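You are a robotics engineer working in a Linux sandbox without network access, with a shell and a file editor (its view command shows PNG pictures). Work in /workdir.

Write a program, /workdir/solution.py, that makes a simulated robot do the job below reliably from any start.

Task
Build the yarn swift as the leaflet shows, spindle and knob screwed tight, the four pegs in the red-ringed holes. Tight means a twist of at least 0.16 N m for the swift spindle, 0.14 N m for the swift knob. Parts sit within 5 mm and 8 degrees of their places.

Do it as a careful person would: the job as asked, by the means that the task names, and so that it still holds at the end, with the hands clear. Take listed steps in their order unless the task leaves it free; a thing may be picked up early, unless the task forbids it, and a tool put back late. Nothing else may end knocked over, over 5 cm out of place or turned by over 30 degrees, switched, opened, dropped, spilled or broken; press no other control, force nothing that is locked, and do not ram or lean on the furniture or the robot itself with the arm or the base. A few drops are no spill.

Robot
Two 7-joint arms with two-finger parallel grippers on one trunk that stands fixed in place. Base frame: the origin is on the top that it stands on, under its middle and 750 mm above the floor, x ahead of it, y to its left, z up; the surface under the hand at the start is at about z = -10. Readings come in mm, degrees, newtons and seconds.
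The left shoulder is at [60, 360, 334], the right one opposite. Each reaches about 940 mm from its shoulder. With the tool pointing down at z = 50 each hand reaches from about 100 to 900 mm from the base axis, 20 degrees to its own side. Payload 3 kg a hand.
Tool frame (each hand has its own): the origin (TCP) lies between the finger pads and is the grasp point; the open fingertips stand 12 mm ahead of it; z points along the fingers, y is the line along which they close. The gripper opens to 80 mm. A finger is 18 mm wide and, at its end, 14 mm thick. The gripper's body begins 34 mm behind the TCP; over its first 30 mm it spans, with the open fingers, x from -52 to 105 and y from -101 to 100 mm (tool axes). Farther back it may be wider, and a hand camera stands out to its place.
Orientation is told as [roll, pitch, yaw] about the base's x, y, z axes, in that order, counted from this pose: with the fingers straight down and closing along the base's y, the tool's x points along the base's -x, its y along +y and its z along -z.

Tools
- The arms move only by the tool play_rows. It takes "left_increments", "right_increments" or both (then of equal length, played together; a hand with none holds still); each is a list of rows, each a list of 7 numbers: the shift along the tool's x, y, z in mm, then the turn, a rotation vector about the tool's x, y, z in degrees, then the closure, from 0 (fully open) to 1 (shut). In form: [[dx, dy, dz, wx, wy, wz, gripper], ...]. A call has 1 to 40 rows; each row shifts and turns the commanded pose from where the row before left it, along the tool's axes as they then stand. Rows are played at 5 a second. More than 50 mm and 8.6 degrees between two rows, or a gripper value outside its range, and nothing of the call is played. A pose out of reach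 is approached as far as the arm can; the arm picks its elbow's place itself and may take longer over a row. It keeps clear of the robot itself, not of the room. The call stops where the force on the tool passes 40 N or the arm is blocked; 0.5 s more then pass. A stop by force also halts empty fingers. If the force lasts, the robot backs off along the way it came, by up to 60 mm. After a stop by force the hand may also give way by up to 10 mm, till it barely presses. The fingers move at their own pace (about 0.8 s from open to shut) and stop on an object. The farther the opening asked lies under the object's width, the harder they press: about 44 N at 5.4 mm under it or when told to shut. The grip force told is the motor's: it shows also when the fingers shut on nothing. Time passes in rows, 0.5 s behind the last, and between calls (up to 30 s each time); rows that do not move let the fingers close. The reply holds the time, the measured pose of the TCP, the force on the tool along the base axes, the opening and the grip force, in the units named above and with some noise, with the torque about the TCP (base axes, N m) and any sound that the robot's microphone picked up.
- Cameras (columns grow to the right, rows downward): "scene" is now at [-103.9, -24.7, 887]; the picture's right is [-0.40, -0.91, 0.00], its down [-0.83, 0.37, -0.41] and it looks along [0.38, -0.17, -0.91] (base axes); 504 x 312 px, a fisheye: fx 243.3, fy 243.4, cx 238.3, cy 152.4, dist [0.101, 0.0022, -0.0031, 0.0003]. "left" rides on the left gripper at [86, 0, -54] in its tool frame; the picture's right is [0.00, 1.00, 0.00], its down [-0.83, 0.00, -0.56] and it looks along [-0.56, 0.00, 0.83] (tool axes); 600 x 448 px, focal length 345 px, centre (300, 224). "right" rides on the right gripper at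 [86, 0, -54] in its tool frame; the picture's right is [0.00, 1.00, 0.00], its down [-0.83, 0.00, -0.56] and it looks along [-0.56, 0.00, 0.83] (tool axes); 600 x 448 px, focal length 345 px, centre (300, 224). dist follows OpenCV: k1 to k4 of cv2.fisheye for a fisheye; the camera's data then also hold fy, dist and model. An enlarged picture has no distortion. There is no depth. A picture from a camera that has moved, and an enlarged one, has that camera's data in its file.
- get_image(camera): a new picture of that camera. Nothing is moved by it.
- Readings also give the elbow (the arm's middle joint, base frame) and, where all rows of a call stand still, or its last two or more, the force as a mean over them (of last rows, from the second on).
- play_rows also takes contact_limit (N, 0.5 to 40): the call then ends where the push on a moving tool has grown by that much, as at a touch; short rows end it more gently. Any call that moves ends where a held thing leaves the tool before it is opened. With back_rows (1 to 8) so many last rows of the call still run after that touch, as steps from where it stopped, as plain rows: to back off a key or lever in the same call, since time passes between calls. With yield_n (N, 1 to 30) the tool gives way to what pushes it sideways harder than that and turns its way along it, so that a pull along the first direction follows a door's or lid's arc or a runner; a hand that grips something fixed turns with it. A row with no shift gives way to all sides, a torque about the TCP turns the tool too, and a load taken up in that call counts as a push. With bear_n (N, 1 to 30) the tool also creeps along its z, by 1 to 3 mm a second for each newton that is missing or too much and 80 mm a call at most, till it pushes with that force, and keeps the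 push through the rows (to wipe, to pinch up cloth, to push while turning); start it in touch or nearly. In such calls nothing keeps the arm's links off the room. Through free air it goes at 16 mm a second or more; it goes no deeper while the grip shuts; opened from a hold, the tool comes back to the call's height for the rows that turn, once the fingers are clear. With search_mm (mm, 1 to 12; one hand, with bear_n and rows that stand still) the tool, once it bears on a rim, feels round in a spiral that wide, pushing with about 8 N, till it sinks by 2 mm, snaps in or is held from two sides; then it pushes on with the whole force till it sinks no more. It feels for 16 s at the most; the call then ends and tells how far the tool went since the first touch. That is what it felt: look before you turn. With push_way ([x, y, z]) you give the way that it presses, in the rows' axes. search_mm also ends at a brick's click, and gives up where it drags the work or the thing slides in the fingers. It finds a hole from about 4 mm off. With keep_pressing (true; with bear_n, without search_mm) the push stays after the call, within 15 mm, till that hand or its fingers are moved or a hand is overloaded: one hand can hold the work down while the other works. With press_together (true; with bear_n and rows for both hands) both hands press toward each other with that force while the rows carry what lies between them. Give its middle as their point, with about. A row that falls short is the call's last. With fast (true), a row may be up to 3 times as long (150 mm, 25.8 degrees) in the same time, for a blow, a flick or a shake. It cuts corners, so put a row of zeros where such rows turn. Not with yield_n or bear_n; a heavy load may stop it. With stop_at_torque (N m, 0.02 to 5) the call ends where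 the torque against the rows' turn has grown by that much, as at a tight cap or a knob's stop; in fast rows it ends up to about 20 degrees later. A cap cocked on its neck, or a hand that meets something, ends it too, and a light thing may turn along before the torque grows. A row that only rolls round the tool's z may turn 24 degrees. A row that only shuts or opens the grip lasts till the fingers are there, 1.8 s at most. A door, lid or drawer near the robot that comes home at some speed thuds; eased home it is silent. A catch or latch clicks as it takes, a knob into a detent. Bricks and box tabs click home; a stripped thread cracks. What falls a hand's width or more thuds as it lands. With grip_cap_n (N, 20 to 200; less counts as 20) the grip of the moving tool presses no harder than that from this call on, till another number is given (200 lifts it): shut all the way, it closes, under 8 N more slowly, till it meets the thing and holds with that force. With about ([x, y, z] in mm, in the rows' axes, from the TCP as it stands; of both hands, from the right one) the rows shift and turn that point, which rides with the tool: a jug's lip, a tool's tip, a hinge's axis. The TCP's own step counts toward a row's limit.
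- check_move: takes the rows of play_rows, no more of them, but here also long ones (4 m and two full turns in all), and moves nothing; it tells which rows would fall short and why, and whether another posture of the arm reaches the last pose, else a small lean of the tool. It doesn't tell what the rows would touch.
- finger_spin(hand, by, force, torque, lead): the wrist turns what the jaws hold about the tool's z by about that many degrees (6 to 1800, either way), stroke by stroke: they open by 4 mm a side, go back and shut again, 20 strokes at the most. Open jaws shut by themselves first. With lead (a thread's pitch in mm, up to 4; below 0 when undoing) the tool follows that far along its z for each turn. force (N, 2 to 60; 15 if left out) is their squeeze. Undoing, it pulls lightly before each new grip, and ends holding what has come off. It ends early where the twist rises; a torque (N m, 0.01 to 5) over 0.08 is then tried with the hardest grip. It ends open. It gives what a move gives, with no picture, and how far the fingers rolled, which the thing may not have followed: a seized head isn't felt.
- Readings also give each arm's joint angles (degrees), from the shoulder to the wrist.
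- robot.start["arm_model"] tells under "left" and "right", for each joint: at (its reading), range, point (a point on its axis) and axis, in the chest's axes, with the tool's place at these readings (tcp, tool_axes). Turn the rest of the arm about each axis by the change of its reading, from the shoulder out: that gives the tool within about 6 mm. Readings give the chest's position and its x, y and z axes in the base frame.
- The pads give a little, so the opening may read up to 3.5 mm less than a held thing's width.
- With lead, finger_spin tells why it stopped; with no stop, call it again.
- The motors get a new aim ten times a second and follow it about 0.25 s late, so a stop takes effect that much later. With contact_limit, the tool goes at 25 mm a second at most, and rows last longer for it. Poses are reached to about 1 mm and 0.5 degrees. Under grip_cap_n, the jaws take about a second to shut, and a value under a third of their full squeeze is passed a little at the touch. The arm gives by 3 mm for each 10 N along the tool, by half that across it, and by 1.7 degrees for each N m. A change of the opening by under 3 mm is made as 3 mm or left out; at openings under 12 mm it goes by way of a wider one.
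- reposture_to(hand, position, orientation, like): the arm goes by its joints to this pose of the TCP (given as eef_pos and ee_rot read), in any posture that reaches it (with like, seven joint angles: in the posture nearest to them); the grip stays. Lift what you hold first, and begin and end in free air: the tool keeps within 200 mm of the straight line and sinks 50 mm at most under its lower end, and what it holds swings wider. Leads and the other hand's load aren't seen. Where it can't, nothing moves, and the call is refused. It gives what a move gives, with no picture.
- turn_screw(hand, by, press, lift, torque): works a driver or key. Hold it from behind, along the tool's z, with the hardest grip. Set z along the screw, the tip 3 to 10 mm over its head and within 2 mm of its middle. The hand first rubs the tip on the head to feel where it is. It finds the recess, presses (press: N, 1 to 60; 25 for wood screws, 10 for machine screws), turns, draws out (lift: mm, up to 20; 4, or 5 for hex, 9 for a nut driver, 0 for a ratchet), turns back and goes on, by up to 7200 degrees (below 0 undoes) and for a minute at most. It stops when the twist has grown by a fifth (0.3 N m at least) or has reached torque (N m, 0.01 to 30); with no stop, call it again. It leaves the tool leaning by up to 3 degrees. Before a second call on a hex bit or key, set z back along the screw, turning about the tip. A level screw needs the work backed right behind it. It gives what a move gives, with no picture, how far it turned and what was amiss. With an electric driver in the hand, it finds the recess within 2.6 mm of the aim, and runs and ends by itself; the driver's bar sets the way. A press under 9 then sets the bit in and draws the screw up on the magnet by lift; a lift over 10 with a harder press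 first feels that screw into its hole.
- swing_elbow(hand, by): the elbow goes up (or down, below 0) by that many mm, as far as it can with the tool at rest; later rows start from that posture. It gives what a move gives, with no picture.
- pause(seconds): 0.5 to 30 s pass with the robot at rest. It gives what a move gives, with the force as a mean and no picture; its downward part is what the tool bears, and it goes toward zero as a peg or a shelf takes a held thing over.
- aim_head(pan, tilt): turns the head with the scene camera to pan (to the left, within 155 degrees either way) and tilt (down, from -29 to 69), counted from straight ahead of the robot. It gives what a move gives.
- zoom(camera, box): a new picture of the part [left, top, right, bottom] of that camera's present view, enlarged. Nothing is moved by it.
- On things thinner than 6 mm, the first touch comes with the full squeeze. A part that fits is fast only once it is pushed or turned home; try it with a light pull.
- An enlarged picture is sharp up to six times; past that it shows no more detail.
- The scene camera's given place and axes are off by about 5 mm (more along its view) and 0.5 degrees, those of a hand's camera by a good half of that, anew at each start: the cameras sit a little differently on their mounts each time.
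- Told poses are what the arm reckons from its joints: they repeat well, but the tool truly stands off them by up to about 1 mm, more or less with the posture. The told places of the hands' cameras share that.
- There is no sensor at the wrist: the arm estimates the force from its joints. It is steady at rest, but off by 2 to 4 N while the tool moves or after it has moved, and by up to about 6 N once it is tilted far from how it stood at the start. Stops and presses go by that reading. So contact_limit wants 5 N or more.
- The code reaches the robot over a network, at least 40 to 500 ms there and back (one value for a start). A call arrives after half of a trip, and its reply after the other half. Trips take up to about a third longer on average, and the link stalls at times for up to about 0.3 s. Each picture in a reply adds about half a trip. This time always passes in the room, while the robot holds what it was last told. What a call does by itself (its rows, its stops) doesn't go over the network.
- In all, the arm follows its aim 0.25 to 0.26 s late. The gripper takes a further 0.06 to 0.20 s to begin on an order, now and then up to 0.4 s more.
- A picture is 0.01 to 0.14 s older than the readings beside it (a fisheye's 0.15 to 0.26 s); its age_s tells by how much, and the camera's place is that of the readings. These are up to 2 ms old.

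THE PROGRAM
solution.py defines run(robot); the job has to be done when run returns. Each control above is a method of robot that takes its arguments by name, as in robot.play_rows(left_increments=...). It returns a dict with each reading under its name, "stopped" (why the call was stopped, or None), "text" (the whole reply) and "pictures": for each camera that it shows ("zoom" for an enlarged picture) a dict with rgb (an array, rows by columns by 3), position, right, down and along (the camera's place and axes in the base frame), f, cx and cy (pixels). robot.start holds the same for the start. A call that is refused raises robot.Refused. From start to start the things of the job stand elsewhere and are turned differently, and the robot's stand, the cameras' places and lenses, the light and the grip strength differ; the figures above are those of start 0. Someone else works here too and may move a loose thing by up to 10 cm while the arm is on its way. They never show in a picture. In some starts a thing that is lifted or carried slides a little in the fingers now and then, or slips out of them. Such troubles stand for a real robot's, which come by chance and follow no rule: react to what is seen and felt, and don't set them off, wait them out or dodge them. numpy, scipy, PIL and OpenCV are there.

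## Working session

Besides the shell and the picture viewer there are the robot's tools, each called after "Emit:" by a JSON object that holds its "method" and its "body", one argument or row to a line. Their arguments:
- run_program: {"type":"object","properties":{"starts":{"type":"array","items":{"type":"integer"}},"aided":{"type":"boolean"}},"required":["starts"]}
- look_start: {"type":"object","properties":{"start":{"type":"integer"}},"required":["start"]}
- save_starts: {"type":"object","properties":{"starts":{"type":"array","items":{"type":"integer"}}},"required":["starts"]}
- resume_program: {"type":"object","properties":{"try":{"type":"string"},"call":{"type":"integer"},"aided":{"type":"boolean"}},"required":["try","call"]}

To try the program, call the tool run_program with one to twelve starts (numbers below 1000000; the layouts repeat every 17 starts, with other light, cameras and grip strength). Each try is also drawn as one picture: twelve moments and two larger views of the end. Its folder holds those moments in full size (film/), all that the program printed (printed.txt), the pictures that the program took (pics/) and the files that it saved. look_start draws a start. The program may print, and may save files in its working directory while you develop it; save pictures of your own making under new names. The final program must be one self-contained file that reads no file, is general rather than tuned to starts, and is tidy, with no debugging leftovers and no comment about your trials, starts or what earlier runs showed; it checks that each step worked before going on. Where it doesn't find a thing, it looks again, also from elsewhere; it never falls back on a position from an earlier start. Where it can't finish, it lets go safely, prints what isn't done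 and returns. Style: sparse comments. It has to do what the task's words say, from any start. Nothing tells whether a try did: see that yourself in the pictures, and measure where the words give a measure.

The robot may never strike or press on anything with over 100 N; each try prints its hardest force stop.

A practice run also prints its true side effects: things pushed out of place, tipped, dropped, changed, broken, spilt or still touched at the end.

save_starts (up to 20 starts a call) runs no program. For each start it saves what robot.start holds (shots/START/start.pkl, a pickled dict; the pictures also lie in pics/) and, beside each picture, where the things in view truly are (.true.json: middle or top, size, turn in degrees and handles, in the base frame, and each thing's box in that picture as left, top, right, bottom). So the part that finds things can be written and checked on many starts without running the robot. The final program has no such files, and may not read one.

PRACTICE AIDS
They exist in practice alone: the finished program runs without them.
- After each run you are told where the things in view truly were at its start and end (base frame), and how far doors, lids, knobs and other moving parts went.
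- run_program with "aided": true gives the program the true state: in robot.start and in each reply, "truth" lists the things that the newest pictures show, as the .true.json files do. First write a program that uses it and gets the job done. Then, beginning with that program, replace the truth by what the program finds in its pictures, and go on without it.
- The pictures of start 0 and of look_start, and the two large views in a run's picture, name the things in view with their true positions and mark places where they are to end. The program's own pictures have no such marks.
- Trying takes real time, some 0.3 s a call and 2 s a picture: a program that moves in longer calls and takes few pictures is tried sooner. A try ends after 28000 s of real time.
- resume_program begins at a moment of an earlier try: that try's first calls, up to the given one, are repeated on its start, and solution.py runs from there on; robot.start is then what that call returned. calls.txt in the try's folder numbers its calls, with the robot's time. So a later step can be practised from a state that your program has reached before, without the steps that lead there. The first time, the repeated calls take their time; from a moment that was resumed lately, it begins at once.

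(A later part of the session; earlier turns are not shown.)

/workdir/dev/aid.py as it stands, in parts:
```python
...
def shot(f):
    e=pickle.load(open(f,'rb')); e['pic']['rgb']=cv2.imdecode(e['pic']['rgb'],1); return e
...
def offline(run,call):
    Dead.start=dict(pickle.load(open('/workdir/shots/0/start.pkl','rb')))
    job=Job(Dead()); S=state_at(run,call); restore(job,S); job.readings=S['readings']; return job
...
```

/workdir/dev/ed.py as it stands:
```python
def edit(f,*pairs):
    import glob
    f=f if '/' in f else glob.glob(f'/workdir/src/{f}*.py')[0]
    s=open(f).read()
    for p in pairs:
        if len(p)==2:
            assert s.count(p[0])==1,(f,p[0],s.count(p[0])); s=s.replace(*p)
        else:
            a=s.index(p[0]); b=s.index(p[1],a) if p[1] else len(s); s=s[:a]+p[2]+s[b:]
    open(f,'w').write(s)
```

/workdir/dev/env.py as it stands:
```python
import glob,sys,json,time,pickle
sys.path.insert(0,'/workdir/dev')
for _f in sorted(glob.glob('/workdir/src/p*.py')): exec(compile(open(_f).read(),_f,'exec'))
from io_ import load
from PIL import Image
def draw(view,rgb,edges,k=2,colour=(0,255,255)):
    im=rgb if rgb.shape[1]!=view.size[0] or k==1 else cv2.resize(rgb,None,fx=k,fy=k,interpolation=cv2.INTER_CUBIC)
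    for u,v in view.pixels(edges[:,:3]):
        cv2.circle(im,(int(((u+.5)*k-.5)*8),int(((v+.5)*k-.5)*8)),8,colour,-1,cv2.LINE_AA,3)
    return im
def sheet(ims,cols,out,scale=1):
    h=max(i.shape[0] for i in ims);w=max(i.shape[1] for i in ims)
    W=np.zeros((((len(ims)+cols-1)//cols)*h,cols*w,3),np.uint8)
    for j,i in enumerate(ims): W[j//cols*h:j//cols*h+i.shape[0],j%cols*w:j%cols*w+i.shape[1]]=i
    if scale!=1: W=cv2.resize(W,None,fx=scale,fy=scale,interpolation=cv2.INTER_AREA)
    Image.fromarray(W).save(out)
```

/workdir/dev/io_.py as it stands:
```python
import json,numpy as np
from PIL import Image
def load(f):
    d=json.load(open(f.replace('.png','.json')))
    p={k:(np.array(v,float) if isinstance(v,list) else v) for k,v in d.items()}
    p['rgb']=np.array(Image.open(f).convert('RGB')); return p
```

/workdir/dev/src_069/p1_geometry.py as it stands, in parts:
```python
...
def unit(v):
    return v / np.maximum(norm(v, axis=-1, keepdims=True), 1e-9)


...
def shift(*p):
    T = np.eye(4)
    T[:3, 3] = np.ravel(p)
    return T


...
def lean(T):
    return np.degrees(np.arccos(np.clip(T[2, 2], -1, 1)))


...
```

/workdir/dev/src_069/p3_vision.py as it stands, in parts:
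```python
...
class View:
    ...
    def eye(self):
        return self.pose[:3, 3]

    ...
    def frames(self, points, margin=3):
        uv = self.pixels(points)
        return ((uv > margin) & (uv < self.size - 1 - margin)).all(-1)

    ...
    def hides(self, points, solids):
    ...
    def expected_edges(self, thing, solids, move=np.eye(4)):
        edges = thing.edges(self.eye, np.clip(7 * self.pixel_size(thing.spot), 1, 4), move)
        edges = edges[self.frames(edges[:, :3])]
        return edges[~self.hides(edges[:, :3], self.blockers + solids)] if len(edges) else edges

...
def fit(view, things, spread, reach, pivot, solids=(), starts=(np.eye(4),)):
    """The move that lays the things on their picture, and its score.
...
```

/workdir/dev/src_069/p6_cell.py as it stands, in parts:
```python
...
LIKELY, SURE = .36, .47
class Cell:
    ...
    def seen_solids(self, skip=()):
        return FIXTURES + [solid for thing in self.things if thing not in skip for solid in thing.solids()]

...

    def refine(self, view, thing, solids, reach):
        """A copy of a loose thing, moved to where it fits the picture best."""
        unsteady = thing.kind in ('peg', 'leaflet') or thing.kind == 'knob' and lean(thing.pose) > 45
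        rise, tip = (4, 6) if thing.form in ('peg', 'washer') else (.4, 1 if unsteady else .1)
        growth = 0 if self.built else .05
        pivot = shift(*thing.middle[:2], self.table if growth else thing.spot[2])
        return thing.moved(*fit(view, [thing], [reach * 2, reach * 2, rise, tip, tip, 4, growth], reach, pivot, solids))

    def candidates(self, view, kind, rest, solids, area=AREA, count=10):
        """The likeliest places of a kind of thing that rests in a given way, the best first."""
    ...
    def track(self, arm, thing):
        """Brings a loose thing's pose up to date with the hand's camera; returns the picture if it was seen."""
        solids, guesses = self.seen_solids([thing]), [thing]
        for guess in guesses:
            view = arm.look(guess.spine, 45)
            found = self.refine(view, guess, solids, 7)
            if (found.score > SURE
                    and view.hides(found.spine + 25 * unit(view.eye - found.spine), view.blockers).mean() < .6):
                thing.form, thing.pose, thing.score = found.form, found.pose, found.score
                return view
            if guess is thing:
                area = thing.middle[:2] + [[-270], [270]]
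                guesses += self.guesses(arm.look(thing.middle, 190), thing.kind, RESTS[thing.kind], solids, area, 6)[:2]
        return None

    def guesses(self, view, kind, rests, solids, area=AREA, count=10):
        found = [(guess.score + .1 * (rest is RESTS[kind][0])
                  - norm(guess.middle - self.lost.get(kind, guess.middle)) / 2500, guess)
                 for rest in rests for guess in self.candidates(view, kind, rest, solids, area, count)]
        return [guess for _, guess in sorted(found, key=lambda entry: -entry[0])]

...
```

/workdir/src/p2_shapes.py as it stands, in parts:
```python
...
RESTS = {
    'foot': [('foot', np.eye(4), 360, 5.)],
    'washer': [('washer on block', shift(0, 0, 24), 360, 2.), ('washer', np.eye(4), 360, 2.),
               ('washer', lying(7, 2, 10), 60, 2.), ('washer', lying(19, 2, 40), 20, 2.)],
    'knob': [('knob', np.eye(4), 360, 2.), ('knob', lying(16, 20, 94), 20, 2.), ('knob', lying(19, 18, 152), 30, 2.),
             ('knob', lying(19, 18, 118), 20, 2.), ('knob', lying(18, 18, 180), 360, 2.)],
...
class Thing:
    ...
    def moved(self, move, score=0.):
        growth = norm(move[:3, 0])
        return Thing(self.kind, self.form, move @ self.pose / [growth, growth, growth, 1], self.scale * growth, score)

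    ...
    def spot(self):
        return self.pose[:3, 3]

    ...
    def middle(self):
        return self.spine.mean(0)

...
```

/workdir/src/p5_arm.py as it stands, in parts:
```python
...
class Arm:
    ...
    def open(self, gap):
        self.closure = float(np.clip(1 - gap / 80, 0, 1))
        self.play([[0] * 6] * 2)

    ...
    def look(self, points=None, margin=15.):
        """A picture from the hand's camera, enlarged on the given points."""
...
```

```bash
cd /workdir && cat > dev/close.py <<'EOF'
exec(open('/workdir/dev/env.py').read()); exec(open('/workdir/dev/aid.py').read())
np.set_printoptions(precision=1,suppress=True,linewidth=200)
def seen(run,call):
    j=offline(run,call); e=shot(glob.glob(f'/workdir/runs/{run}*/d/{call:04d}.pkl')[0])
    arm=[a for a in j.arms if a.name==e['args']['camera']][0]; j.zoom=lambda *a:e['pic']
    return j,arm.look(),e
if __name__=='__main__':
    ims=[]
    for run,call in (('079',105),('079',106),('079',107),('079',108),('080',110),('080',112)):
        j,v,e=seen(run,call); k=Thing('knob','knob',shift(443,-262,j.table),j.scale); out=[]
        for reach in (7,4,2):
            f=j.refine(v,k,j.seen_solids(),reach); out.append('%d: %.2f %s'%(reach,f.score,f.spot[:2]))
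            if reach!=4 and call in(105,107,112): ims.append(draw(v,e['pic']['rgb'].copy(),v.expected_edges(f,[]),1,(0,255,255))[74:374,150:450])
        print(run,call,*out)
    sheet(ims,6,'/tmp/s.png')
EOF
python dev/close.py
```

```text
079 105 7: 0.70 [ 443.  -261.3] 4: 0.70 [ 443.  -261.3] 2: 0.70 [ 443.  -261.3]
079 106 7: 0.63 [ 443.1 -261.6] 4: 0.64 [ 443.1 -261.7] 2: 0.64 [ 443.1 -261.7]
079 107 7: 0.68 [ 443.  -261.3] 4: 0.69 [ 443.  -261.4] 2: 0.69 [ 443.  -261.4]
079 108 7: 0.71 [ 443.  -261.3] 4: 0.70 [ 443.  -261.3] 2: 0.70 [ 443.  -261.3]
080 110 7: 0.72 [ 443.3 -261. ] 4: 0.72 [ 443.3 -260.9] 2: 0.71 [ 443.3 -261. ]
080 112 7: 0.71 [ 443.3 -260.9] 4: 0.71 [ 443.3 -260.9] 2: 0.71 [ 443.3 -260.9]
```

View /tmp/s.png

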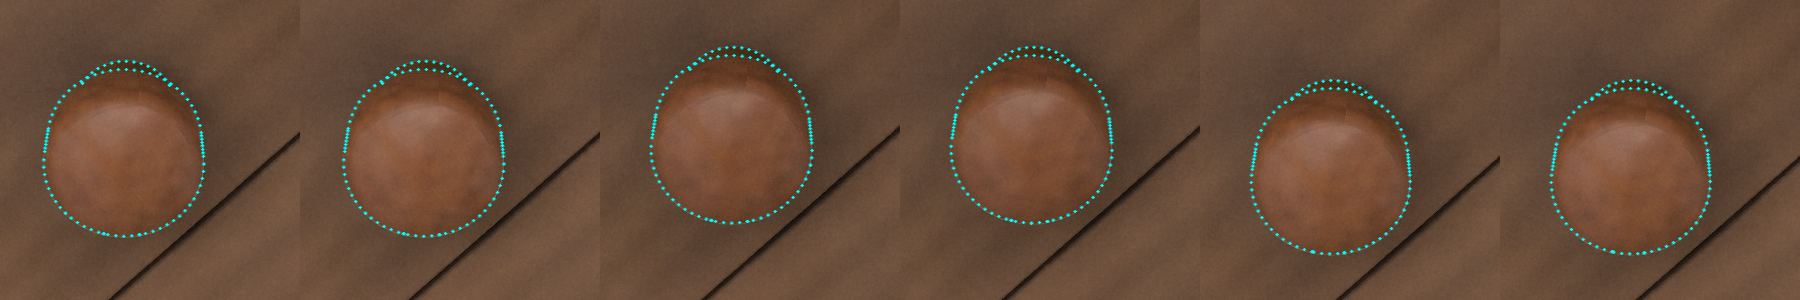

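```bash
cd /workdir && cat > /tmp/t.py <<'EOF'
__name__='x'
exec(open('/workdir/dev/close.py').read())
j,v,e=seen('079',106); mid=np.array([446.9,-263.2]); area=mid+[[-270],[270]]
for i,rest in enumerate(RESTS['knob']):
    print(i,[('%.2f'%g.score,g.middle[:2].round().tolist()) for g in j.candidates(v,'knob',rest,j.seen_solids(),area,6)])
_s=search
def search(*a,**k):
    r=_s(*a,**k); print([T[:2,3].round().tolist() for T in r]); return r
j.candidates(v,'knob',RESTS['knob'][0],j.seen_solids(),area,6)
j,v,e=seen('079',105)
for dy in (-6,-3,0,3,6):
    print([ '%.2f'%j.refine(v,Thing('knob','knob',shift(443+dx,-261.3+dy,j.table),j.scale),j.seen_solids(),7).score for dx in (-6,-3,0,3,6)])
EOF
python /tmp/t.py
```

```text
0 [('0.38', [448.0, -267.0])]
1 [('0.42', [452.0, -271.0])]
2 []
3 [('0.45', [448.0, -263.0])]
4 []
[[447.0, -265.0], [450.0, -177.0], [567.0, -172.0], [546.0, -47.0], [450.0, -76.0], [440.0, -130.0]]
['0.70', '0.70', '0.73', '0.24', '0.25']
['0.70', '0.70', '0.71', '0.25', '0.24']
['0.70', '0.70', '0.70', '0.71', '0.25']
['0.70', '0.70', '0.70', '0.70', '0.17']
['0.71', '0.70', '0.70', '0.70', '0.16']
```

```bash
cd /workdir && python - <<'EOF'
exec(open('/workdir/dev/ed.py').read())
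edit('p6',("def refine(self, view, thing, solids, reach):","def refine(self, view, thing, solids, reach, starts=(np.eye(4),)):"),
("""        return thing.moved(*fit(view, [thing], [reach * 2, reach * 2, rise, tip, tip, 4, growth], reach, pivot, solids))
""","""        spread = [reach * 2, reach * 2, rise, tip, tip, 4, growth]
        return thing.moved(*fit(view, [thing], spread, reach, pivot, solids, starts))
"""),
("""            found = self.refine(view, guess, solids, 7)
""","""            found = self.refine(view, guess, solids, 7)
            if found.score <= SURE:  # a stronger line close by may have drawn the outline aside
                found = self.refine(view, guess, solids, 7, [shift(5 * way) for way in (X, Y, -X, -Y)])
"""))
EOF
cat > /tmp/t.py <<'EOF'
__name__='x'
exec(open('/workdir/dev/close.py').read())
import os
full=offline('079',219); print([t.kind for t in full.things])
calls=sorted(int(f[-8:-4]) for f in glob.glob('/workdir/runs/079*/d/*.pkl'))
for c in calls:
    if 105<c<204 and c-1 in calls and c-2 not in calls:
        j,v,e=seen('079',c); solids=full.seen_solids(); 
        a=v.eye+v.pose[:3,2]*(j.table+18-v.eye[2])/v.pose[2,2]
        G=j.guesses(v,'knob',RESTS['knob'],solids,a[:2]+[[-270],[270]],6)[:2]
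        for g in G:
            for k in (c-1,c+1,c+2):
                if k in calls and (k<c or c+1 in calls):
                    _,w,_=seen('079',k)
                    if w.frames(g.middle,100):
                        f=j.refine(w,g,solids,7); h=j.refine(w,g,solids,7,[shift(5*d) for d in (X,Y,-X,-Y)])
                        print(c,k,'%.2f'%g.score,g.middle[:2],'lean %.0f single %.2f multi %.2f'%(lean(g.pose),f.score,h.score),'hidden',w.hides(h.spine+25*unit(w.eye-h.spine),solids).mean().round(2)); break
EOF
python /tmp/t.py
```

```text
Traceback (most recent call last):
  File "/tmp/t.py", line 4, in <module>
    full=offline('079',219); print([t.kind for t in full.things])
  File "<string>", line 82, in offline
  File "<string>", line 76, in state_at
IndexError: list index out of range
```

```bash
cd /workdir; ls; ls src dev; cmp solution.py dev/solution_077.py && echo same; wc -l src/*; cat dev/build.py; cat dev/ed.py
```

```text
dev
pics
runs
shots
solution.py
src
start0
dev:
__pycache__
aid.py
bench.py
build.py
bundle.py
caltest.py
cling.py
close.py
drops.py
ed.py
env.py
fall.sh
falltest.py
findtest.py
holds.py
io_.py
judge.py
kin.py
lib.py
lost.py
mont.py
overviews.pkl
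plantest.py
probe.py
pz.py
rd.py
rep.sh
sh.py
solution_046.py
solution_051.py
solution_052.py
solution_069.py
solution_077.py
src_069
src_before_wrap
state228.py
stats.sh
topview.py
trial.py
wide.py

src:
p1_geometry.py
p2_shapes.py
p3_vision.py
p4_kinematics.py
p5_arm.py
p6_cell.py
p7_handling.py
p8_job.py
same
  112 src/p1_geometry.py
  200 src/p2_shapes.py
  237 src/p3_vision.py
  153 src/p4_kinematics.py
  320 src/p5_arm.py
  272 src/p6_cell.py
  276 src/p7_handling.py
  423 src/p8_job.py
 1993 total
import glob,re,sys
s=''.join(open(f).read().strip('\n')+'\n\n\n' for f in sorted(glob.glob('/workdir/src/p*.py'))).rstrip('\n')+'\n'
open(sys.argv[1] if sys.argv[1:] else '/workdir/solution.py','w').write(re.sub(r'\n{4,}','\n\n\n',s))
def edit(f,*pairs):
    import glob
    f=f if '/' in f else glob.glob(f'/workdir/src/{f}*.py')[0]
    s=open(f).read()
    for p in pairs:
        if len(p)==2:
            assert s.count(p[0])==1,(f,p[0],s.count(p[0])); s=s.replace(*p)
        else:
            a=s.index(p[0]); b=s.index(p[1],a) if p[1] else len(s); s=s[:a]+p[2]+s[b:]
    open(f,'w').write(s)
```

```bash
cd /workdir; cat src/p6*
```

```text
# ---------------------------------------------------------------- the robot and what it knows

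AREA = np.array([(-200., -900.), (850., 900.)])
# The table stands in a corner of the room.
WALLS = [brick((TOP[0] - 20, -2000, -500), (900, 2000, 2000)), brick((-900, -1500, -500), (900, -TOP[1] - 250, 2000))]
LIKELY, SURE = .36, .47


class Cell:
    def __init__(self, robot):
        self.robot, self.readings = robot, robot.start
        self.things, self.built, self.stands, self.mirages = [], [], [], []
        self.lost, self.top, self.walls = {}, None, []
        self.table, self.scale, self.floor = -5., 1., 300.
        self.head_error, self.setbacks = np.eye(4), 0
        self.arms = [Arm(self, name) for name in SIDES]

    def call(self, name, **arguments):
        reply = getattr(self.robot, name)(**arguments)
        if 'left_eef_pos' in reply:
            self.readings = reply
            for arm in self.arms:
                if arm.load:
                    arm.load.pose = arm.tool @ arm.hold
        return reply

    def zoom(self, camera, corners):
        return self.call('zoom', camera=camera, box=np.round(corners).astype(int).ravel().tolist())['pictures']['zoom']

    def seen_solids(self, skip=()):
        return FIXTURES + [solid for thing in self.things if thing not in skip for solid in thing.solids()]

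    def solids(self, skip=()):
        return self.seen_solids([*skip] + [arm.load for arm in self.arms]) + self.stands + self.walls

    def on_table(self, points, margin=0.):
        return (abs(carry(inv(self.top), points)) < TOP - margin)[..., :2].all(-1)

    def park(self):
        for arm in sorted(self.arms, key=lambda arm: -arm.side * arm.tool[1, 3]):
            arm.park()

    def overview(self):
        """The table from the head, put together from enlarged pictures."""
        self.park()
        self.call('aim_head', pan=0, tilt=68)
        whole = self.call('get_image', camera='scene')['pictures']['scene']
        size, middle = np.array(whole['rgb'].shape[1::-1]), np.array([whole['cx'], whole['cy']])
        boxes = [(-.9, -.7, .9, .45)] + [(u - .28, v - .19, u + .28, v + .19) for u in (-.5, .5, 0) for v in (.2, -.15)]
        picture = dict(whole, f=850., cx=850., cy=650., rgb=np.zeros((1050, 1700, 3), np.uint8))
        for box in boxes:
            part = self.zoom('scene', np.clip(middle + whole['f'] * np.reshape(box, (2, 2)), 0, size))
            k = picture['f'] / part['f']
            warp = np.array([[k, 0, picture['cx'] - .5 - k * (part['cx'] - .5)],
                             [0, k, picture['cy'] - .5 - k * (part['cy'] - .5)]])
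            cv2.warpAffine(part['rgb'], warp, (1700, 1050), picture['rgb'], cv2.INTER_LINEAR, cv2.BORDER_TRANSPARENT)
        return View(picture, self.head_error, [solid for arm in self.arms for solid in ball_solids(arm.body())])

    def vantage(self, point, distance):
        """The arm and the posture that suit best for a look at a point."""
        best, solids = (np.inf, None, None), self.solids()
        around = [solid for solid in solids if solid_distance(point, [solid]) > 0]
        for slant, turn, arm in itertools.product((25, 12, 40), range(0, 360, 45), self.arms):
            extra = .3 * abs(slant - 25) + 3 * arm.parked
            camera = shift(point) @ spin(Z, turn) @ DOWN @ spin(Y, -slant) @ shift(0, 0, -distance) @ spin(Z, 90)
            if extra < best[0] and solid_distance(np.linspace(point, camera[:3, 3], 40)[4:], around).min() > 12:
                cost, q = arm.reach([camera @ inv(arm.mount)], 80, solids, best[0] - extra)
                best = cheapest([best, (cost + extra, arm, q)])
        return best[1:]

    def peer(self, point, distance):
        """Aims a hand's camera at a point; returns that arm, or None where neither can."""
        for _ in range(3):
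            arm, q = self.vantage(point, distance)
            with suppress(Setback):
                if arm:
                    arm.visit(q)
                return arm
        return None

    def outlooks(self, spots=()):
        """Pictures of the table: from a hand at the given spots, from the head, then piece by piece from the hands."""
        def glances(points):
            for point in points:
                arm = self.peer(np.append(point[:2], self.table + 50), 420)
                if arm:
                    yield arm.look()

        yield from glances(spots)
        view = self.overview()
        if self.top is None:
            self.top = find_top(view)
            self.walls = place_solids(self.top, WALLS)
        yield view
        yield from glances(carry(self.top, [(x, y, 0) for y in (0, -430, 430) for x in (150, -200)]))

    def refine(self, view, thing, solids, reach, starts=(np.eye(4),)):
        """A copy of a loose thing, moved to where it fits the picture best."""
        unsteady = thing.kind in ('peg', 'leaflet') or thing.kind == 'knob' and lean(thing.pose) > 45
        rise, tip = (4, 6) if thing.form in ('peg', 'washer') else (.4, 1 if unsteady else .1)
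        growth = 0 if self.built else .05
        pivot = shift(*thing.middle[:2], self.table if growth else thing.spot[2])
        spread = [reach * 2, reach * 2, rise, tip, tip, 4, growth]
        return thing.moved(*fit(view, [thing], spread, reach, pivot, solids, starts))

    def candidates(self, view, kind, rest, solids, area=AREA, count=10):
        """The likeliest places of a kind of thing that rests in a given way, the best first."""
        form, T, step, slack = rest
        coarse, spots = (np.mgrid[area[0, 0]:area[1, 0]:pitch, area[0, 1]:area[1, 1]:pitch, :1].reshape(3, -1).T
                         + self.table * Z for pitch in (20, 1.3 * slack))
        coarse = coarse[self.on_table(coarse, 35) & view.frames(coarse, -20)] + 12 * Z
        seen = cKDTree(coarse[~view.hides(coarse + unit(view.eye - coarse) * 15, view.blockers + solids), :2])
        thing = Thing(kind, form, scaled(T, self.scale), self.scale)

        def free(points):
            return (seen.query(points[..., :2], distance_upper_bound=25)[0] < 25) & self.on_table(points, 45)

        spots = spots[free(spots)]
        if not thing.is_bar:
            moves = search(view, thing, np.arange(0, 360, step), spots, slack, count)
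        elif lean(T) < 45:
            rings = [T[:3, 3] for T in search(view, Thing('ring', 'ring', np.eye(4), self.scale), [0], spots, 2., 40)]
            rings.sort(key=lambda ring: -redness(view, ring + 22 * self.scale * Z, self.scale))
            moves = [T for ring in rings[:count // 2]
                     for T in search(view, thing, np.arange(0, 360, step), ring[None], slack, 1)]
        else:
            streaks = find_streaks(view, self.table + 18, self.scale,
                                   lambda grid: free(grid) & (solid_distance(grid, solids) > 8))
            moves = [move for T in streaks for turn in range(0, 360, step)
                     for move in search(view, thing, heading(T[:3, 0]) + turn + np.arange(-8, 9),
                                        spots[norm(spots - T[:3, 3], axis=1) < 70], slack, 4)]
        sizes = (.95, 1, 1.05) if not self.built else (1,)
        found = [self.refine(view, thing.moved(move * [size, size, size, 1]), solids, 2 * slack)
                 for move in moves for size in sizes]
        for guess in found:
            edges = guess.edges(view.eye, 6)[:, :3]
            shown = view.frames(edges) & ~view.hides(edges, view.blockers + solids)
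            others = solids if form in STANDS else solids + self.stands
            apart = (solid_distance(guess.middle, others) > 7
                     and (solid_distance(edges, others) < -3).sum() < .15 * len(edges))
            guess.score *= apart and self.on_table(guess.middle, 35) and shown.mean() ** .4
        return sorted((guess for guess in found if guess.score > LIKELY), key=lambda guess: -guess.score)

    def track(self, arm, thing):
        """Brings a loose thing's pose up to date with the hand's camera; returns the picture if it was seen."""
        solids, guesses = self.seen_solids([thing]), [thing]
        for guess in guesses:
            view = arm.look(guess.spine, 45)
            found = self.refine(view, guess, solids, 7)
            if found.score <= SURE:  # a stronger line close by may have drawn the outline aside
                found = self.refine(view, guess, solids, 7, [shift(5 * way) for way in (X, Y, -X, -Y)])
            if (found.score > SURE
                    and view.hides(found.spine + 25 * unit(view.eye - found.spine), view.blockers).mean() < .6):
                thing.form, thing.pose, thing.score = found.form, found.pose, found.score
                return view
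            if guess is thing:
                area = thing.middle[:2] + [[-270], [270]]
                guesses += self.guesses(arm.look(thing.middle, 190), thing.kind, RESTS[thing.kind], solids, area, 6)[:2]
        return None

    def guesses(self, view, kind, rests, solids, area=AREA, count=10):
        found = [(guess.score + .1 * (rest is RESTS[kind][0])
                  - norm(guess.middle - self.lost.get(kind, guess.middle)) / 2500, guess)
                 for rest in rests for guess in self.candidates(view, kind, rest, solids, area, count)]
        return [guess for _, guess in sorted(found, key=lambda entry: -entry[0])]

    def discover(self, view, kind, rests):
        """A thing of this kind that the picture suggests and a close look bears out, and the arm that looked."""
        tried = 0
        for guess in self.guesses(view, kind, rests, self.seen_solids()):
            if tried < 2 and not any(old.form == guess.form and norm(old.middle - guess.middle) < 30
                                     for old in self.mirages):
                tried += 1
                self.mirages.append(guess)
                arm = self.peer(guess.middle, 300)
                close = arm and self.track(arm, guess)
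                if close:
                    guess.paleness = paleness(close, guess)
                    return self.mirages.pop(), arm
        return None, None

    def survey(self, kinds):
        """Looks for those of the listed things whose places are not known."""
        views, fresh = [], self.outlooks([*self.lost.values()])

        def pictures():
            yield from list(views)
            for view in fresh:
                views.append(view)
                yield view

        for count, kind in enumerate(kinds, 1):
            if len(self.every(kind)) != kinds[:count].count(kind) - 1:
                continue
            rounds = [RESTS[kind]] if kind in self.lost else [RESTS[kind][:1], RESTS[kind]]
            for view, rests in ((view, rests) for rests in rounds for view in pictures()):
                thing, arm = self.discover(view, kind, rests)
                if thing:
                    self.things.append(thing)
                    self.stands = [stand for stand in self.stands if norm(stand[0][:2, 3] - thing.spot[:2]) > 8]
                    self.lost.pop(kind, None)
                    if kind in kinds[count:]:
                        views.insert(0, arm.look())
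                    break

    def leave_stand(self, thing):
        self.stands += place_solids(thing.pose, STANDS.get(thing.form, []), thing.scale)
        thing.form = thing.kind

    def forget(self, thing):
        self.leave_stand(thing)
        self.things.remove(thing)
        self.lost[thing.kind] = thing.middle
        self.mirages = []

    def every(self, kind):
        return [thing for thing in self.things if thing.kind == kind]

    def orient(self):
        """Finds the leaflet and the foot; the foot tells the kit's size, the table's height and the cameras' errors."""
        self.things, self.head_error, sighted = [], np.eye(4), {}
        for view in self.outlooks():
            for kind in [kind for kind in ('leaflet', 'foot') if kind not in sighted]:
                for guess in self.candidates(view, kind, RESTS[kind][0], self.seen_solids())[:1]:
                    if guess.score > SURE:
                        self.things.append(guess)
                        sighted[kind] = view.eye
            if len(sighted) == 2:
                break
        if 'foot' not in sighted:
            raise Setback('the foot was not found')
        foot, eye = self.every('foot')[0], sighted['foot']
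        measures = [measure for measure in (self.calibrate(arm, foot) for arm in self.arms) if measure]
        if not measures:
            raise Setback('the foot is out of reach')
        self.table, self.scale = np.mean([(measure.spot[2], measure.scale) for measure in measures], axis=0)
        seen = eye + (foot.spot - eye) * self.scale / foot.scale
        foot.pose, foot.scale = shift(*measures[-1].spot[:2], self.table), self.scale
        if eye[2] > 750:
            self.head_error = shift(foot.spot - seen)
        self.built, self.floor = [foot], self.table + 140

    def calibrate(self, arm, foot):
        """Measures the foot and how the hand's camera really sits, from two heights and four rolls of the wrist."""
        top = foot.at(0, 0, 70)
        options = []
        for slant, turn, roll in itertools.product((0, 12, 24, -15, -30), (0, -40, 40), (0, 180)):
            aim = (shift(top) @ spin(Z, heading(top - arm.linkage.shoulder) + turn)
                   @ spin(Y, slant) @ spin(Z, roll) @ DOWN)
            cost, q = arm.reach([aim @ shift(0, 0, -230), aim @ shift(0, 0, -80)], 24, self.solids(), rolling=True)
            options.append((cost + .2 * abs(slant), q))
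        cost, q = min(options, key=lambda option: option[0])
        if cost == np.inf:
            return None
        arm.mount_error = np.eye(4)
        arm.open(24)
        arm.visit(np.append(q[:6], 90))
        foot, sights = self.refine(arm.look(foot.middle, 130), foot, [], 24), []
        if foot.score < SURE:
            raise Setback('the foot is not where it was seen')
        for far, reading in ((1, 90), (1, -90), (0, -180), (0, 0)):
            arm.wind(reading)
            if len(sights) == 2:
                arm.go(arm.tool @ shift(0, 0, 150), 15)
            arm.play([[0] * 6])
            sights.append((arm.tool, arm.look(foot.middle, 105), far))
        sights.append((arm.tool, arm.look(carry(arm.tool, pad_edges(arm.gap)[:, :3]), 12), None))
        foot, arm.mount_error = adjust_mount(foot, sights, arm.mount[:3, 3], arm.gap)
        if foot.score < SURE:
            raise Setback(f'the {arm.name} camera could not be set true')
        return foot
```

```bash
cd /workdir; cat src/p8*
```

```text
# ---------------------------------------------------------------- the job

ORDER = ['spindle', 'washer', 'dark arm', 'pale arm', 'knob'] + ['peg'] * 4
# Over the table: where a part's underside ends up, and where it begins to enter.
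HEIGHTS = {'spindle': (56, 70), 'washer': (141.3, 181), 'dark arm': (145.3, 181), 'pale arm': (145.3, 181),
           'knob': (169.3, 181), 'peg': (151.3, 167.3)}
# The thread's pitch, its length, and the twist that is asked for.
THREADS = {'spindle': (1.5, 10, .16), 'knob': (1.25, 7.7, .14)}
FIRST_TURN, SCREW_GRIP, SEATED, PATIENCE = 240., 30., 2.5, 15


class Job(Handling):
    def __init__(self, robot):
        super().__init__(robot)
        self.cross, self.holes, self.threaded = 0., [0, 90, 180, 270], None

    def loose(self, kind):
        return [thing for thing in self.every(kind) if thing not in self.built]

    def seat(self, kind, hole=None):
        """Where a part belongs, as the swift now stands."""
        middle = shift(self.built[0].at(0, 0, HEIGHTS[kind][0]))
        if kind == 'peg':
            return (middle @ spin(Z, self.cross + (self.holes[0] if hole is None else hole))
                    @ shift(Bar.RINGED * self.scale, 0, 0))
        return middle @ spin(Z, self.cross + 90 * (kind == 'pale arm'))

    def tell_bars_apart(self):
        bars = sorted(self.loose('dark arm') + self.loose('pale arm'), key=lambda bar: bar.paleness)
        if len(bars) == 2 and all(lean(bar.pose) < 10 for bar in bars):
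            for bar, kind in zip(bars, ('dark arm', 'pale arm')):
                bar.kind = bar.form = kind

    def choose_cross(self):
        """Settles the arms' angle that leaves the most room later on; tells whether the knob stays in reach."""
        real, options = self.things, []
        parts = [thing for kind in ORDER[2:5] for thing in self.loose(kind)]
        pegs = sorted(self.loose('peg'), key=lambda peg: -solid_distance(peg.middle, FIXTURES[4:]))
        for self.cross in range(0, 180, 15):
            self.things, cost, knob_free = list(real), 0, True
            for thing, hole in zip(parts + pegs, [0] * len(parts) + self.holes):
                if cost > cheapest(options)[0]:
                    break
                placed = Thing(thing.kind, thing.kind, self.seat(thing.kind, hole), thing.scale)
                effort = min(self.pickup(thing, placed.pose).cost, 60 if thing.kind == 'knob' else 400)
                cost += effort
                knob_free &= thing.kind != 'knob' or effort < 60
                self.things.remove(thing)
                if thing.is_bar:
                    cost += np.maximum(60 - solid_distance(placed.spine[[0, -1]], self.solids(parts + pegs)), 0).sum()
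                self.things.append(placed)
            options.append((cost, self.cross, knob_free))
        self.things = real
        _, self.cross, knob_free = cheapest(options)
        return knob_free

    @property
    def hub(self):
        return shift(self.built[0].at(0, 0, 145))

    def tipped(self, angle, turn=0.):
        """The move by which the cross tips, within its play, toward the next peg's hole, and turns."""
        return nudge(self.hub @ spin(Z, self.cross + self.holes[0]), [0, 0, 0, 0, angle, turn])

    def watch(self, arm, kind):
        """Brings the swift's place and its arms' angle up to date; returns the picture and a part's seat in it."""
        marks = [thing for thing in self.built if thing.kind == 'spindle' or thing.is_bar] or self.built
        seat, (tip, tips) = self.seat(kind), (1, (0, 3, -3)) if kind == 'peg' else (.05, (0,))
        view = arm.look(seat[:3, 3] + 16 * Z, {'spindle': 70, 'pale arm': 55}.get(kind, 40))
        sight = unit(seat[:3, 3] - view.eye)
        depth = 3 if sight[2] < -.5 or kind == 'peg' else .05  # a level view tells the stud's distance poorly
        for turns in ((0,), (0, 3, -3, 6, -6)):
            move, score = fit(view, marks, [depth, 3, .1, tip, tip, 3], 5, self.hub @ spin(Z, heading(sight)),
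                              self.seen_solids(marks), [self.tipped(angle, turn) for angle in tips for turn in turns])
            if score > .6 or kind != 'peg':
                break
        if score < .35:
            self.find_swift(arm)
            raise Setback('the swift is not where it was')
        seen = move @ seat
        self.follow_swift(shift(*seen[:2, 3], 0) @ spin(Z, heading(move[:3, 0])) @ shift(*-seat[:2, 3], 0))
        return view, seen

    def follow_swift(self, move):
        for thing in self.built:
            thing.pose = move @ thing.pose
        self.cross += heading(move[:3, 0])

    def find_swift(self, arm):
        """Looks from higher up where the foot stands and how far the arms have spun."""
        arm.retreat()
        foot, view, solids = self.built[0], arm.look(), self.seen_solids(self.built)
        for found in self.candidates(view, 'foot', RESTS['foot'][0], solids, foot.spot[:2] + [[-130], [130]], 4)[:1]:
            self.follow_swift(shift(*(found.spot - foot.spot)[:2], 0))
        bars = [thing for thing in self.built if thing.is_bar]
        if bars:
            starts = [nudge(self.hub, [0, 0, 0, 0, 0, angle]) for angle in range(-44, 45, 4)]
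            move, score = fit(view, bars, [1, 1, 0, 0, 0, 3], 7, self.hub, solids, starts)
            if score > .3:
                self.follow_swift(move)

    def turn_cross(self, thing):
        """Spins the cross out of a part's way, with open jaws astride one arm; tells whether that was of use."""
        cross = [part for part in self.built if part.is_bar or part.kind == 'peg']
        solids, above, best = self.solids(self.built), shift(0, 0, 120), (2 * DETOUR, None)

        def astride(hole, roll):
            return self.seat('peg', hole) @ shift(0, 0, 12) @ spin(Z, roll) @ DOWN

        for angle in range(-90, 91, 15) if cross else ():
            turns = np.array([nudge(self.hub, [0, 0, 0, 0, 0, part]) for part in np.linspace(0, angle, 31)])
            if min(solid_distance(carry(turns, part.spine), solids).min() for part in cross) < 30:
                continue
            self.follow_swift(turns[-1])
            effort = self.pickup(thing, self.seat(thing.kind)).cost + .1 * abs(angle)
            self.follow_swift(inv(turns[-1]))
            for arm, *hold in itertools.product(self.arms, self.holes if len(cross) > 1 else (0, 180), (0, 180)):
                if effort < best[0]:
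                    sweep = turns[::10] @ astride(*hold)
                    cost, q = arm.reach([above @ sweep[0], *sweep, above @ sweep[-1]], 48, solids)
                    best = cheapest([best, (effort + cost, arm, q, hold, turns)])
        if not best[1]:
            return False
        _, arm, posture, hold, turns = best
        arm.open(48)
        arm.visit(posture)
        self.find_swift(arm)
        arm.go(above @ astride(*hold))
        arm.trail.append(arm.tool[:3, 3])
        arm.go(astride(*hold), 8)
        start = arm.tool
        arm.trace(turns @ start, contact_limit=12)
        arm.trail = [arm.tool[:3, 3] + above[:3, 3]]
        self.follow_swift(nudge(self.hub, [0, 0, 0, 0, 0, rotvec(arm.tool @ inv(start))[2]]))
        self.find_swift(arm)
        return True

    def measure(self, view, seat, thing, heights=(0, 4, 8, 12)):
        """How far a part stands proud of its seat; infinite if it is not seen there."""
        tip, turn = 3 if thing.kind == 'peg' else 1 if thing.is_bar else .3, 2 * thing.is_bar
        guess = Thing(thing.kind, thing.kind, seat, self.scale)
        move, thing.score = fit(view, [guess], [.4, .4, 3, tip, tip, turn], 3, shift(guess.at(0, 0, 12)),
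                                self.seen_solids([thing]), [shift(0, 0, height) for height in heights])
        if thing.score < .3:
            return np.inf
        thing.pose = move @ seat
        return thing.spot[2] - seat[2, 3]

    def bring(self, thing):
        """Gets a part into a hand that can fit it; returns the way to its seat."""
        passed = False
        for _ in range(5):
            seat = self.seat(thing.kind)
            arm = self.holder(thing)
            option = self.delivery(arm, arm.grip._replace(pose=inv(arm.hold)), thing, seat)
            if option.cost < DETOUR:
                return option
            worthwhile = (self.delivery(arm.other, grips(thing)[0], thing, seat).cost < DETOUR
                          or lean(arm.hold @ DOWN) > 55)
            passed = worthwhile and not passed and self.hand_over(arm)
            if not passed:
                self.set_down(arm, seat)
        raise Setback(f'the {thing.kind} cannot be brought to its place')

    def holder(self, thing):
        """Has a part taken, unless it is held already, and looked at; returns that arm."""
        arm = next((arm for arm in self.arms if arm.load is thing), None) or self.fetch(thing)
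        self.inspect(arm)
        return arm

    def fetch(self, thing):
        thing.misses += 1
        if thing.misses > 5:
            self.forget(thing)
            self.mirages.append(thing)
            raise Setback(f'the {thing.kind} cannot be taken')
        option = self.pickup(thing, self.seat(thing.kind))
        if option.cost > 2 * DETOUR and self.turn_cross(thing) or not option.arm:
            thing.pose = thing.pose @ spin(Z, 0 if thing.is_bar else 10)
            raise Setback(f'the {thing.kind} cannot be reached')
        self.take(thing, option)
        thing.misses = 0
        return option.arm

    def carrying(self, arm, offset):
        """The tool's pose that puts the held part at an offset from its seat."""
        seat = self.seat(arm.load.kind)
        return shift(offset) @ seat @ facing(arm.load, seat, arm.tool @ arm.hold) @ inv(arm.hold)

    def insert(self, thing, option):
        """Lines the held part up by sight and lowers it till it sits, or till its thread is about to take."""
        arm, kind = option.arm, thing.kind
        arm.visit(option.posture)
        for last, offset in enumerate(option.path):
            arm.go(self.carrying(arm, offset + option.aside))
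            arm.trail.append(self.carrying(arm, offset)[:3, 3])
            if not self.inspect(arm):
                raise Setback(f'the {kind} slid in the fingers')
            if last or arm.faces(option.pose[:3, 3]):
                view, seat = self.watch(arm, kind)
        if kind == 'peg':
            holes = carry(seat, np.array([(x - Bar.RINGED, 0, 16) for x in Bar.HOLES]) * self.scale)
            if Bar.HOLES[np.argmax([redness(view, hole, self.scale) for hole in holes])] != Bar.RINGED:
                raise Setback('the hole under the peg has no red ring')
        gap = np.diff(HEIGHTS[kind])[0] * self.scale
        if kind in SCREWED:
            arm.go(self.carrying(arm, (gap + 20) * Z))
            arm.turn_about(self.seat(kind)[:3, 3], -max(self.first_turn(arm) - arm.roll_left, 0))
        rest, beyond = (THREADS[kind][1] * self.scale, 2.5) if kind in SCREWED else (1., 1.)
        for aside in np.vstack([0 * Z, circle(1.3, 0, 1)[::2, :3], circle(2.6, 0, 2)[:, :3]]):
            above = self.carrying(arm, aside + (gap + 6) * Z)
            arm.go(above, exact=True)
            short = arm.lower(self.carrying(arm, aside + (rest - beyond) * Z), 7)
            # A part that seems to stay short has gone in all the same if it withstands a light pull.
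            entered = short < beyond + 2 or arm.move(above, 2, contact_limit=10)
            if not arm.gripping:
                break
            if entered:
                return
        arm.barred.append(arm.tool)
        raise Setback(f'the {kind} did not go in')

    @staticmethod
    def first_turn(arm):
        return FIRST_TURN if lean(arm.hold @ DOWN) < 4 else 0

    def press_home(self, arm, thing):
        """Lets go of an inserted part and sees that it is seated; pushes it harder if not."""
        for force in (15, 20, 25):
            if thing.kind == 'peg':
                arm.move(self.tipped(4) @ self.carrying(arm, -(5 + .3 * force) * Z), 1.5, contact_limit=force)
                arm.move(self.carrying(arm, -Z), 2, contact_limit=12)
            elif force > 15:
                arm.lower(self.carrying(arm, -2 * Z), force / 2)
            held = thing.pose
            if self.let_go(arm, thing) < SEATED + .1 * (force - 20):
                return
            self.close_on(arm, thing, arm.grip)
            arm.hold = inv(arm.tool) @ shift(0, 0, thing.spot[2] - held[2, 3]) @ held
        raise Setback(f'the {thing.kind} did not go home')

    def let_go(self, arm, thing):
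        """Frees an inserted part from the jaws; tells how far it stands proud."""
        self.release(arm)
        for angle in (26, 30, 34, None):
            if thing.kind != 'peg' or not self.clings(arm, thing):
                break
            if not angle:
                self.close_on(arm, thing, arm.grip)
                raise Setback('the peg clings to a finger')
            self.rock(arm, thing, angle)
        try:
            view, seat = self.watch(arm, thing.kind)
        finally:
            thing.pose = self.seat(thing.kind)
        return self.measure(view, seat, thing)

    @staticmethod
    def clings(arm, peg):
        """Whether a peg has gone along with one of the opened fingers."""
        tool, play = arm.tool, (arm.gap - arm.grip.width) / 2
        move, score = fit(arm.look(tool[:3, 3], 28), [peg], [1, 3, 2, 3, 1, .1], 3, tool,
                          starts=[shift(aside * tool[:3, 1]) for aside in np.linspace(-play, play, 7)])
        return score > .3 and abs((inv(tool) @ move @ tool)[1, 3]) > play - 2.5

    def rock(self, arm, peg, angle):
        """Pries a seated peg off the pads. Rocking about the line to the hub twists it and does not push the foot."""
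        start, line, solids = arm.tool, self.seat('peg')[:3, 0], self.solids([peg])
        arm.open(arm.grip.width + 5)
        for way in (angle, -angle):
            sweep = [nudge(shift(start[:3, 3]), [0, 0, 0, *(part * line)]) @ start for part in np.linspace(0, way, 12)]
            balls = place_balls(np.array(sweep), HAND_BALLS)
            free = np.cumprod((solid_distance(balls[..., :3], solids) - balls[..., 3]).min(1) > 8).sum()
            if free:
                arm.trace(sweep[:free] + [sweep[free - 1]] * 8, contact_limit=15)
                arm.move(start)
        arm.open(arm.grip.opening)

    def start_thread(self, arm, thing):
        turn = self.first_turn(arm)
        arm.turn_about(self.seat(thing.kind)[:3, 3], turn, THREADS[thing.kind][0] * turn / 360)
        self.release(arm)
        self.threaded = thing

    def screw(self, thing):
        """Turns a part down its thread, until the fingers slip on it with more than the twist asked for."""
        kind, s, seat = thing.kind, self.scale, self.seat(thing.kind)
        pitch, length, wanted = THREADS[kind]
        height, width = (125 * s - 33, 36 * s) if kind == 'spindle' else (26 * s, 32 * s)
        arm, proud = self.hover(thing, seat), thing.spot[2] - seat[2, 3]
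        for _ in range(16):
            arm.open(width + 20)
            arm.wind(STROKE[arm.side][0])
            proud = self.measure(arm.look(thing.spine, 32), seat, thing, (proud - 3, proud, proud + 3))
            if proud > length * s + 4:
                self.threaded = None
                raise Setback(f'the {kind} has come off its thread')
            arm.go(frame(seat[:3, 3] + (proud + height + 3) * Z, -Z, arm.tool[:3, 0]), 8, exact=True)
            arm.move(shift(0, 0, -3) @ arm.tool, 1.5, contact_limit=6)
            arm.shut(SCREW_GRIP)
            stroke = arm.roll_left - (160 if proud < .4 else 0)
            stiff = arm.roll(stroke, np.clip(proud, 0, pitch * stroke / 360), stop_at_torque=.45)
            twist = self.twist(arm, wanted + .04) if stiff or proud < 1.2 else 0
            if twist > wanted:
                if proud < SEATED:
                    print(f'The {kind} is tight: it withstands {twist:.2f} N m.')
                    self.threaded = None
                    return
                arm.shut(SCREW_GRIP)
                arm.wind(STROKE[arm.side][0])
        raise Setback(f'the {kind} did not get tight')

    def hover(self, thing, seat):
        """An empty hand that points straight down on a part on its thread."""
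        for arm in self.arms:
            if arm.trail and lean(arm.tool @ DOWN) < 4:
                return arm
        option = cheapest(self.delivery(arm, grips(thing)[0], thing, seat) for arm in self.arms)
        if not option.arm:
            raise Setback(f'the {thing.kind} cannot be reached')
        option.arm.visit(option.posture)
        option.arm.open(60)
        for offset in option.path:
            option.arm.go(shift(offset + 10 * Z) @ option.pose @ option.grip.pose)
            option.arm.trail.append(option.arm.tool[:3, 3])
        return option.arm

    def twist(self, arm, wanted):
        """The twist that the gripped part withstands, read as the drop in torque when the jaws let go."""
        drops, opening = [0], arm.gap + 20
        while max(drops) < wanted and len(drops) <= (3 if max(drops) < .07 else 12):
            if arm.roll_left < 30:
                arm.open(opening)
                arm.wind(STROKE[arm.side][0])
            arm.shut(SCREW_GRIP)
            arm.roll(20, stop_at_torque=.5)
            for _ in range(3):
                arm.roll(.12)
            loaded = arm.reading('torque')[2]
            arm.open(opening)
            drops.append(loaded - arm.reading('torque')[2])
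        return max(drops)

    def add(self, kind):
        if not self.loose(kind):
            self.mirages = []
            raise Setback(f'the {kind} was not found')
        if kind == 'dark arm' and not any(arm.load for arm in self.arms):
            self.tell_bars_apart()
            if not self.choose_cross():
                self.set_down(self.holder(self.loose('knob')[0]), self.seat('knob'))
                self.choose_cross()
        for arm in self.arms:
            if arm.load and (arm.load.kind != kind or self.setbacks % 3 == 2):
                self.set_down(arm, self.seat(arm.load.kind))
        thing = self.threaded or next((arm.load for arm in self.arms if arm.load), None) or min(
            self.loose(kind), key=lambda thing: self.pickup(thing, self.seat(kind)).cost + 30 * thing.misses)
        if not self.threaded:
            option = self.bring(thing)
            self.insert(thing, option)
            (self.start_thread if kind in SCREWED else self.press_home)(option.arm, thing)
        if self.threaded:
            self.screw(thing)
        thing.pose = self.seat(kind)
        self.built.append(thing)
        if kind == 'peg':
            self.holes.pop(0)

    def recover(self):
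        """Lets go of what is no longer held and backs out."""
        for arm in self.arms:
            if arm.load:
                arm.play([[0] * 6] * 4)
                if not arm.gripping:
                    self.forget(arm.load)
                    arm.load = None
            if not arm.load and arm.closure == 1:
                arm.open(arm.gap + 20)
            arm.retreat()

    def build(self):
        for arm in self.arms:
            arm.rise(max(340 - arm.tool[2, 3], 0))
        while len(self.built) <= len(ORDER):
            try:
                if not self.built:
                    self.orient()
                self.survey(ORDER)
                self.add(ORDER[len(self.built) - 1])
                self.setbacks = 0
            except Setback as reason:
                self.setbacks += 1
                if self.setbacks > PATIENCE:
                    raise
                print(f'Trying again: {reason}.')
            finally:
                self.recover()

    def withdraw(self):
        """Puts down what is still held and takes the hands out of the way."""
        for arm in self.arms:
            with suppress(Setback):
                if arm.load:
                    self.set_down(arm, self.seat(arm.load.kind))
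            if arm.load:
                arm.trail.append(arm.tool[:3, 3])
                arm.lower(shift(0, 0, self.table - arm.tool[2, 3]) @ arm.tool, 6)
                self.release(arm)
                arm.retreat()
        with suppress(Setback):
            self.park()


def run(robot):
    job = Job(robot)
    try:
        job.build()
        print('The swift is built.')
    except (Setback, robot.Refused) as reason:
        print(f'Stopped: {reason}. Not fitted: {", ".join(ORDER[max(len(job.built) - 1, 0):])}.')
    job.withdraw()
```

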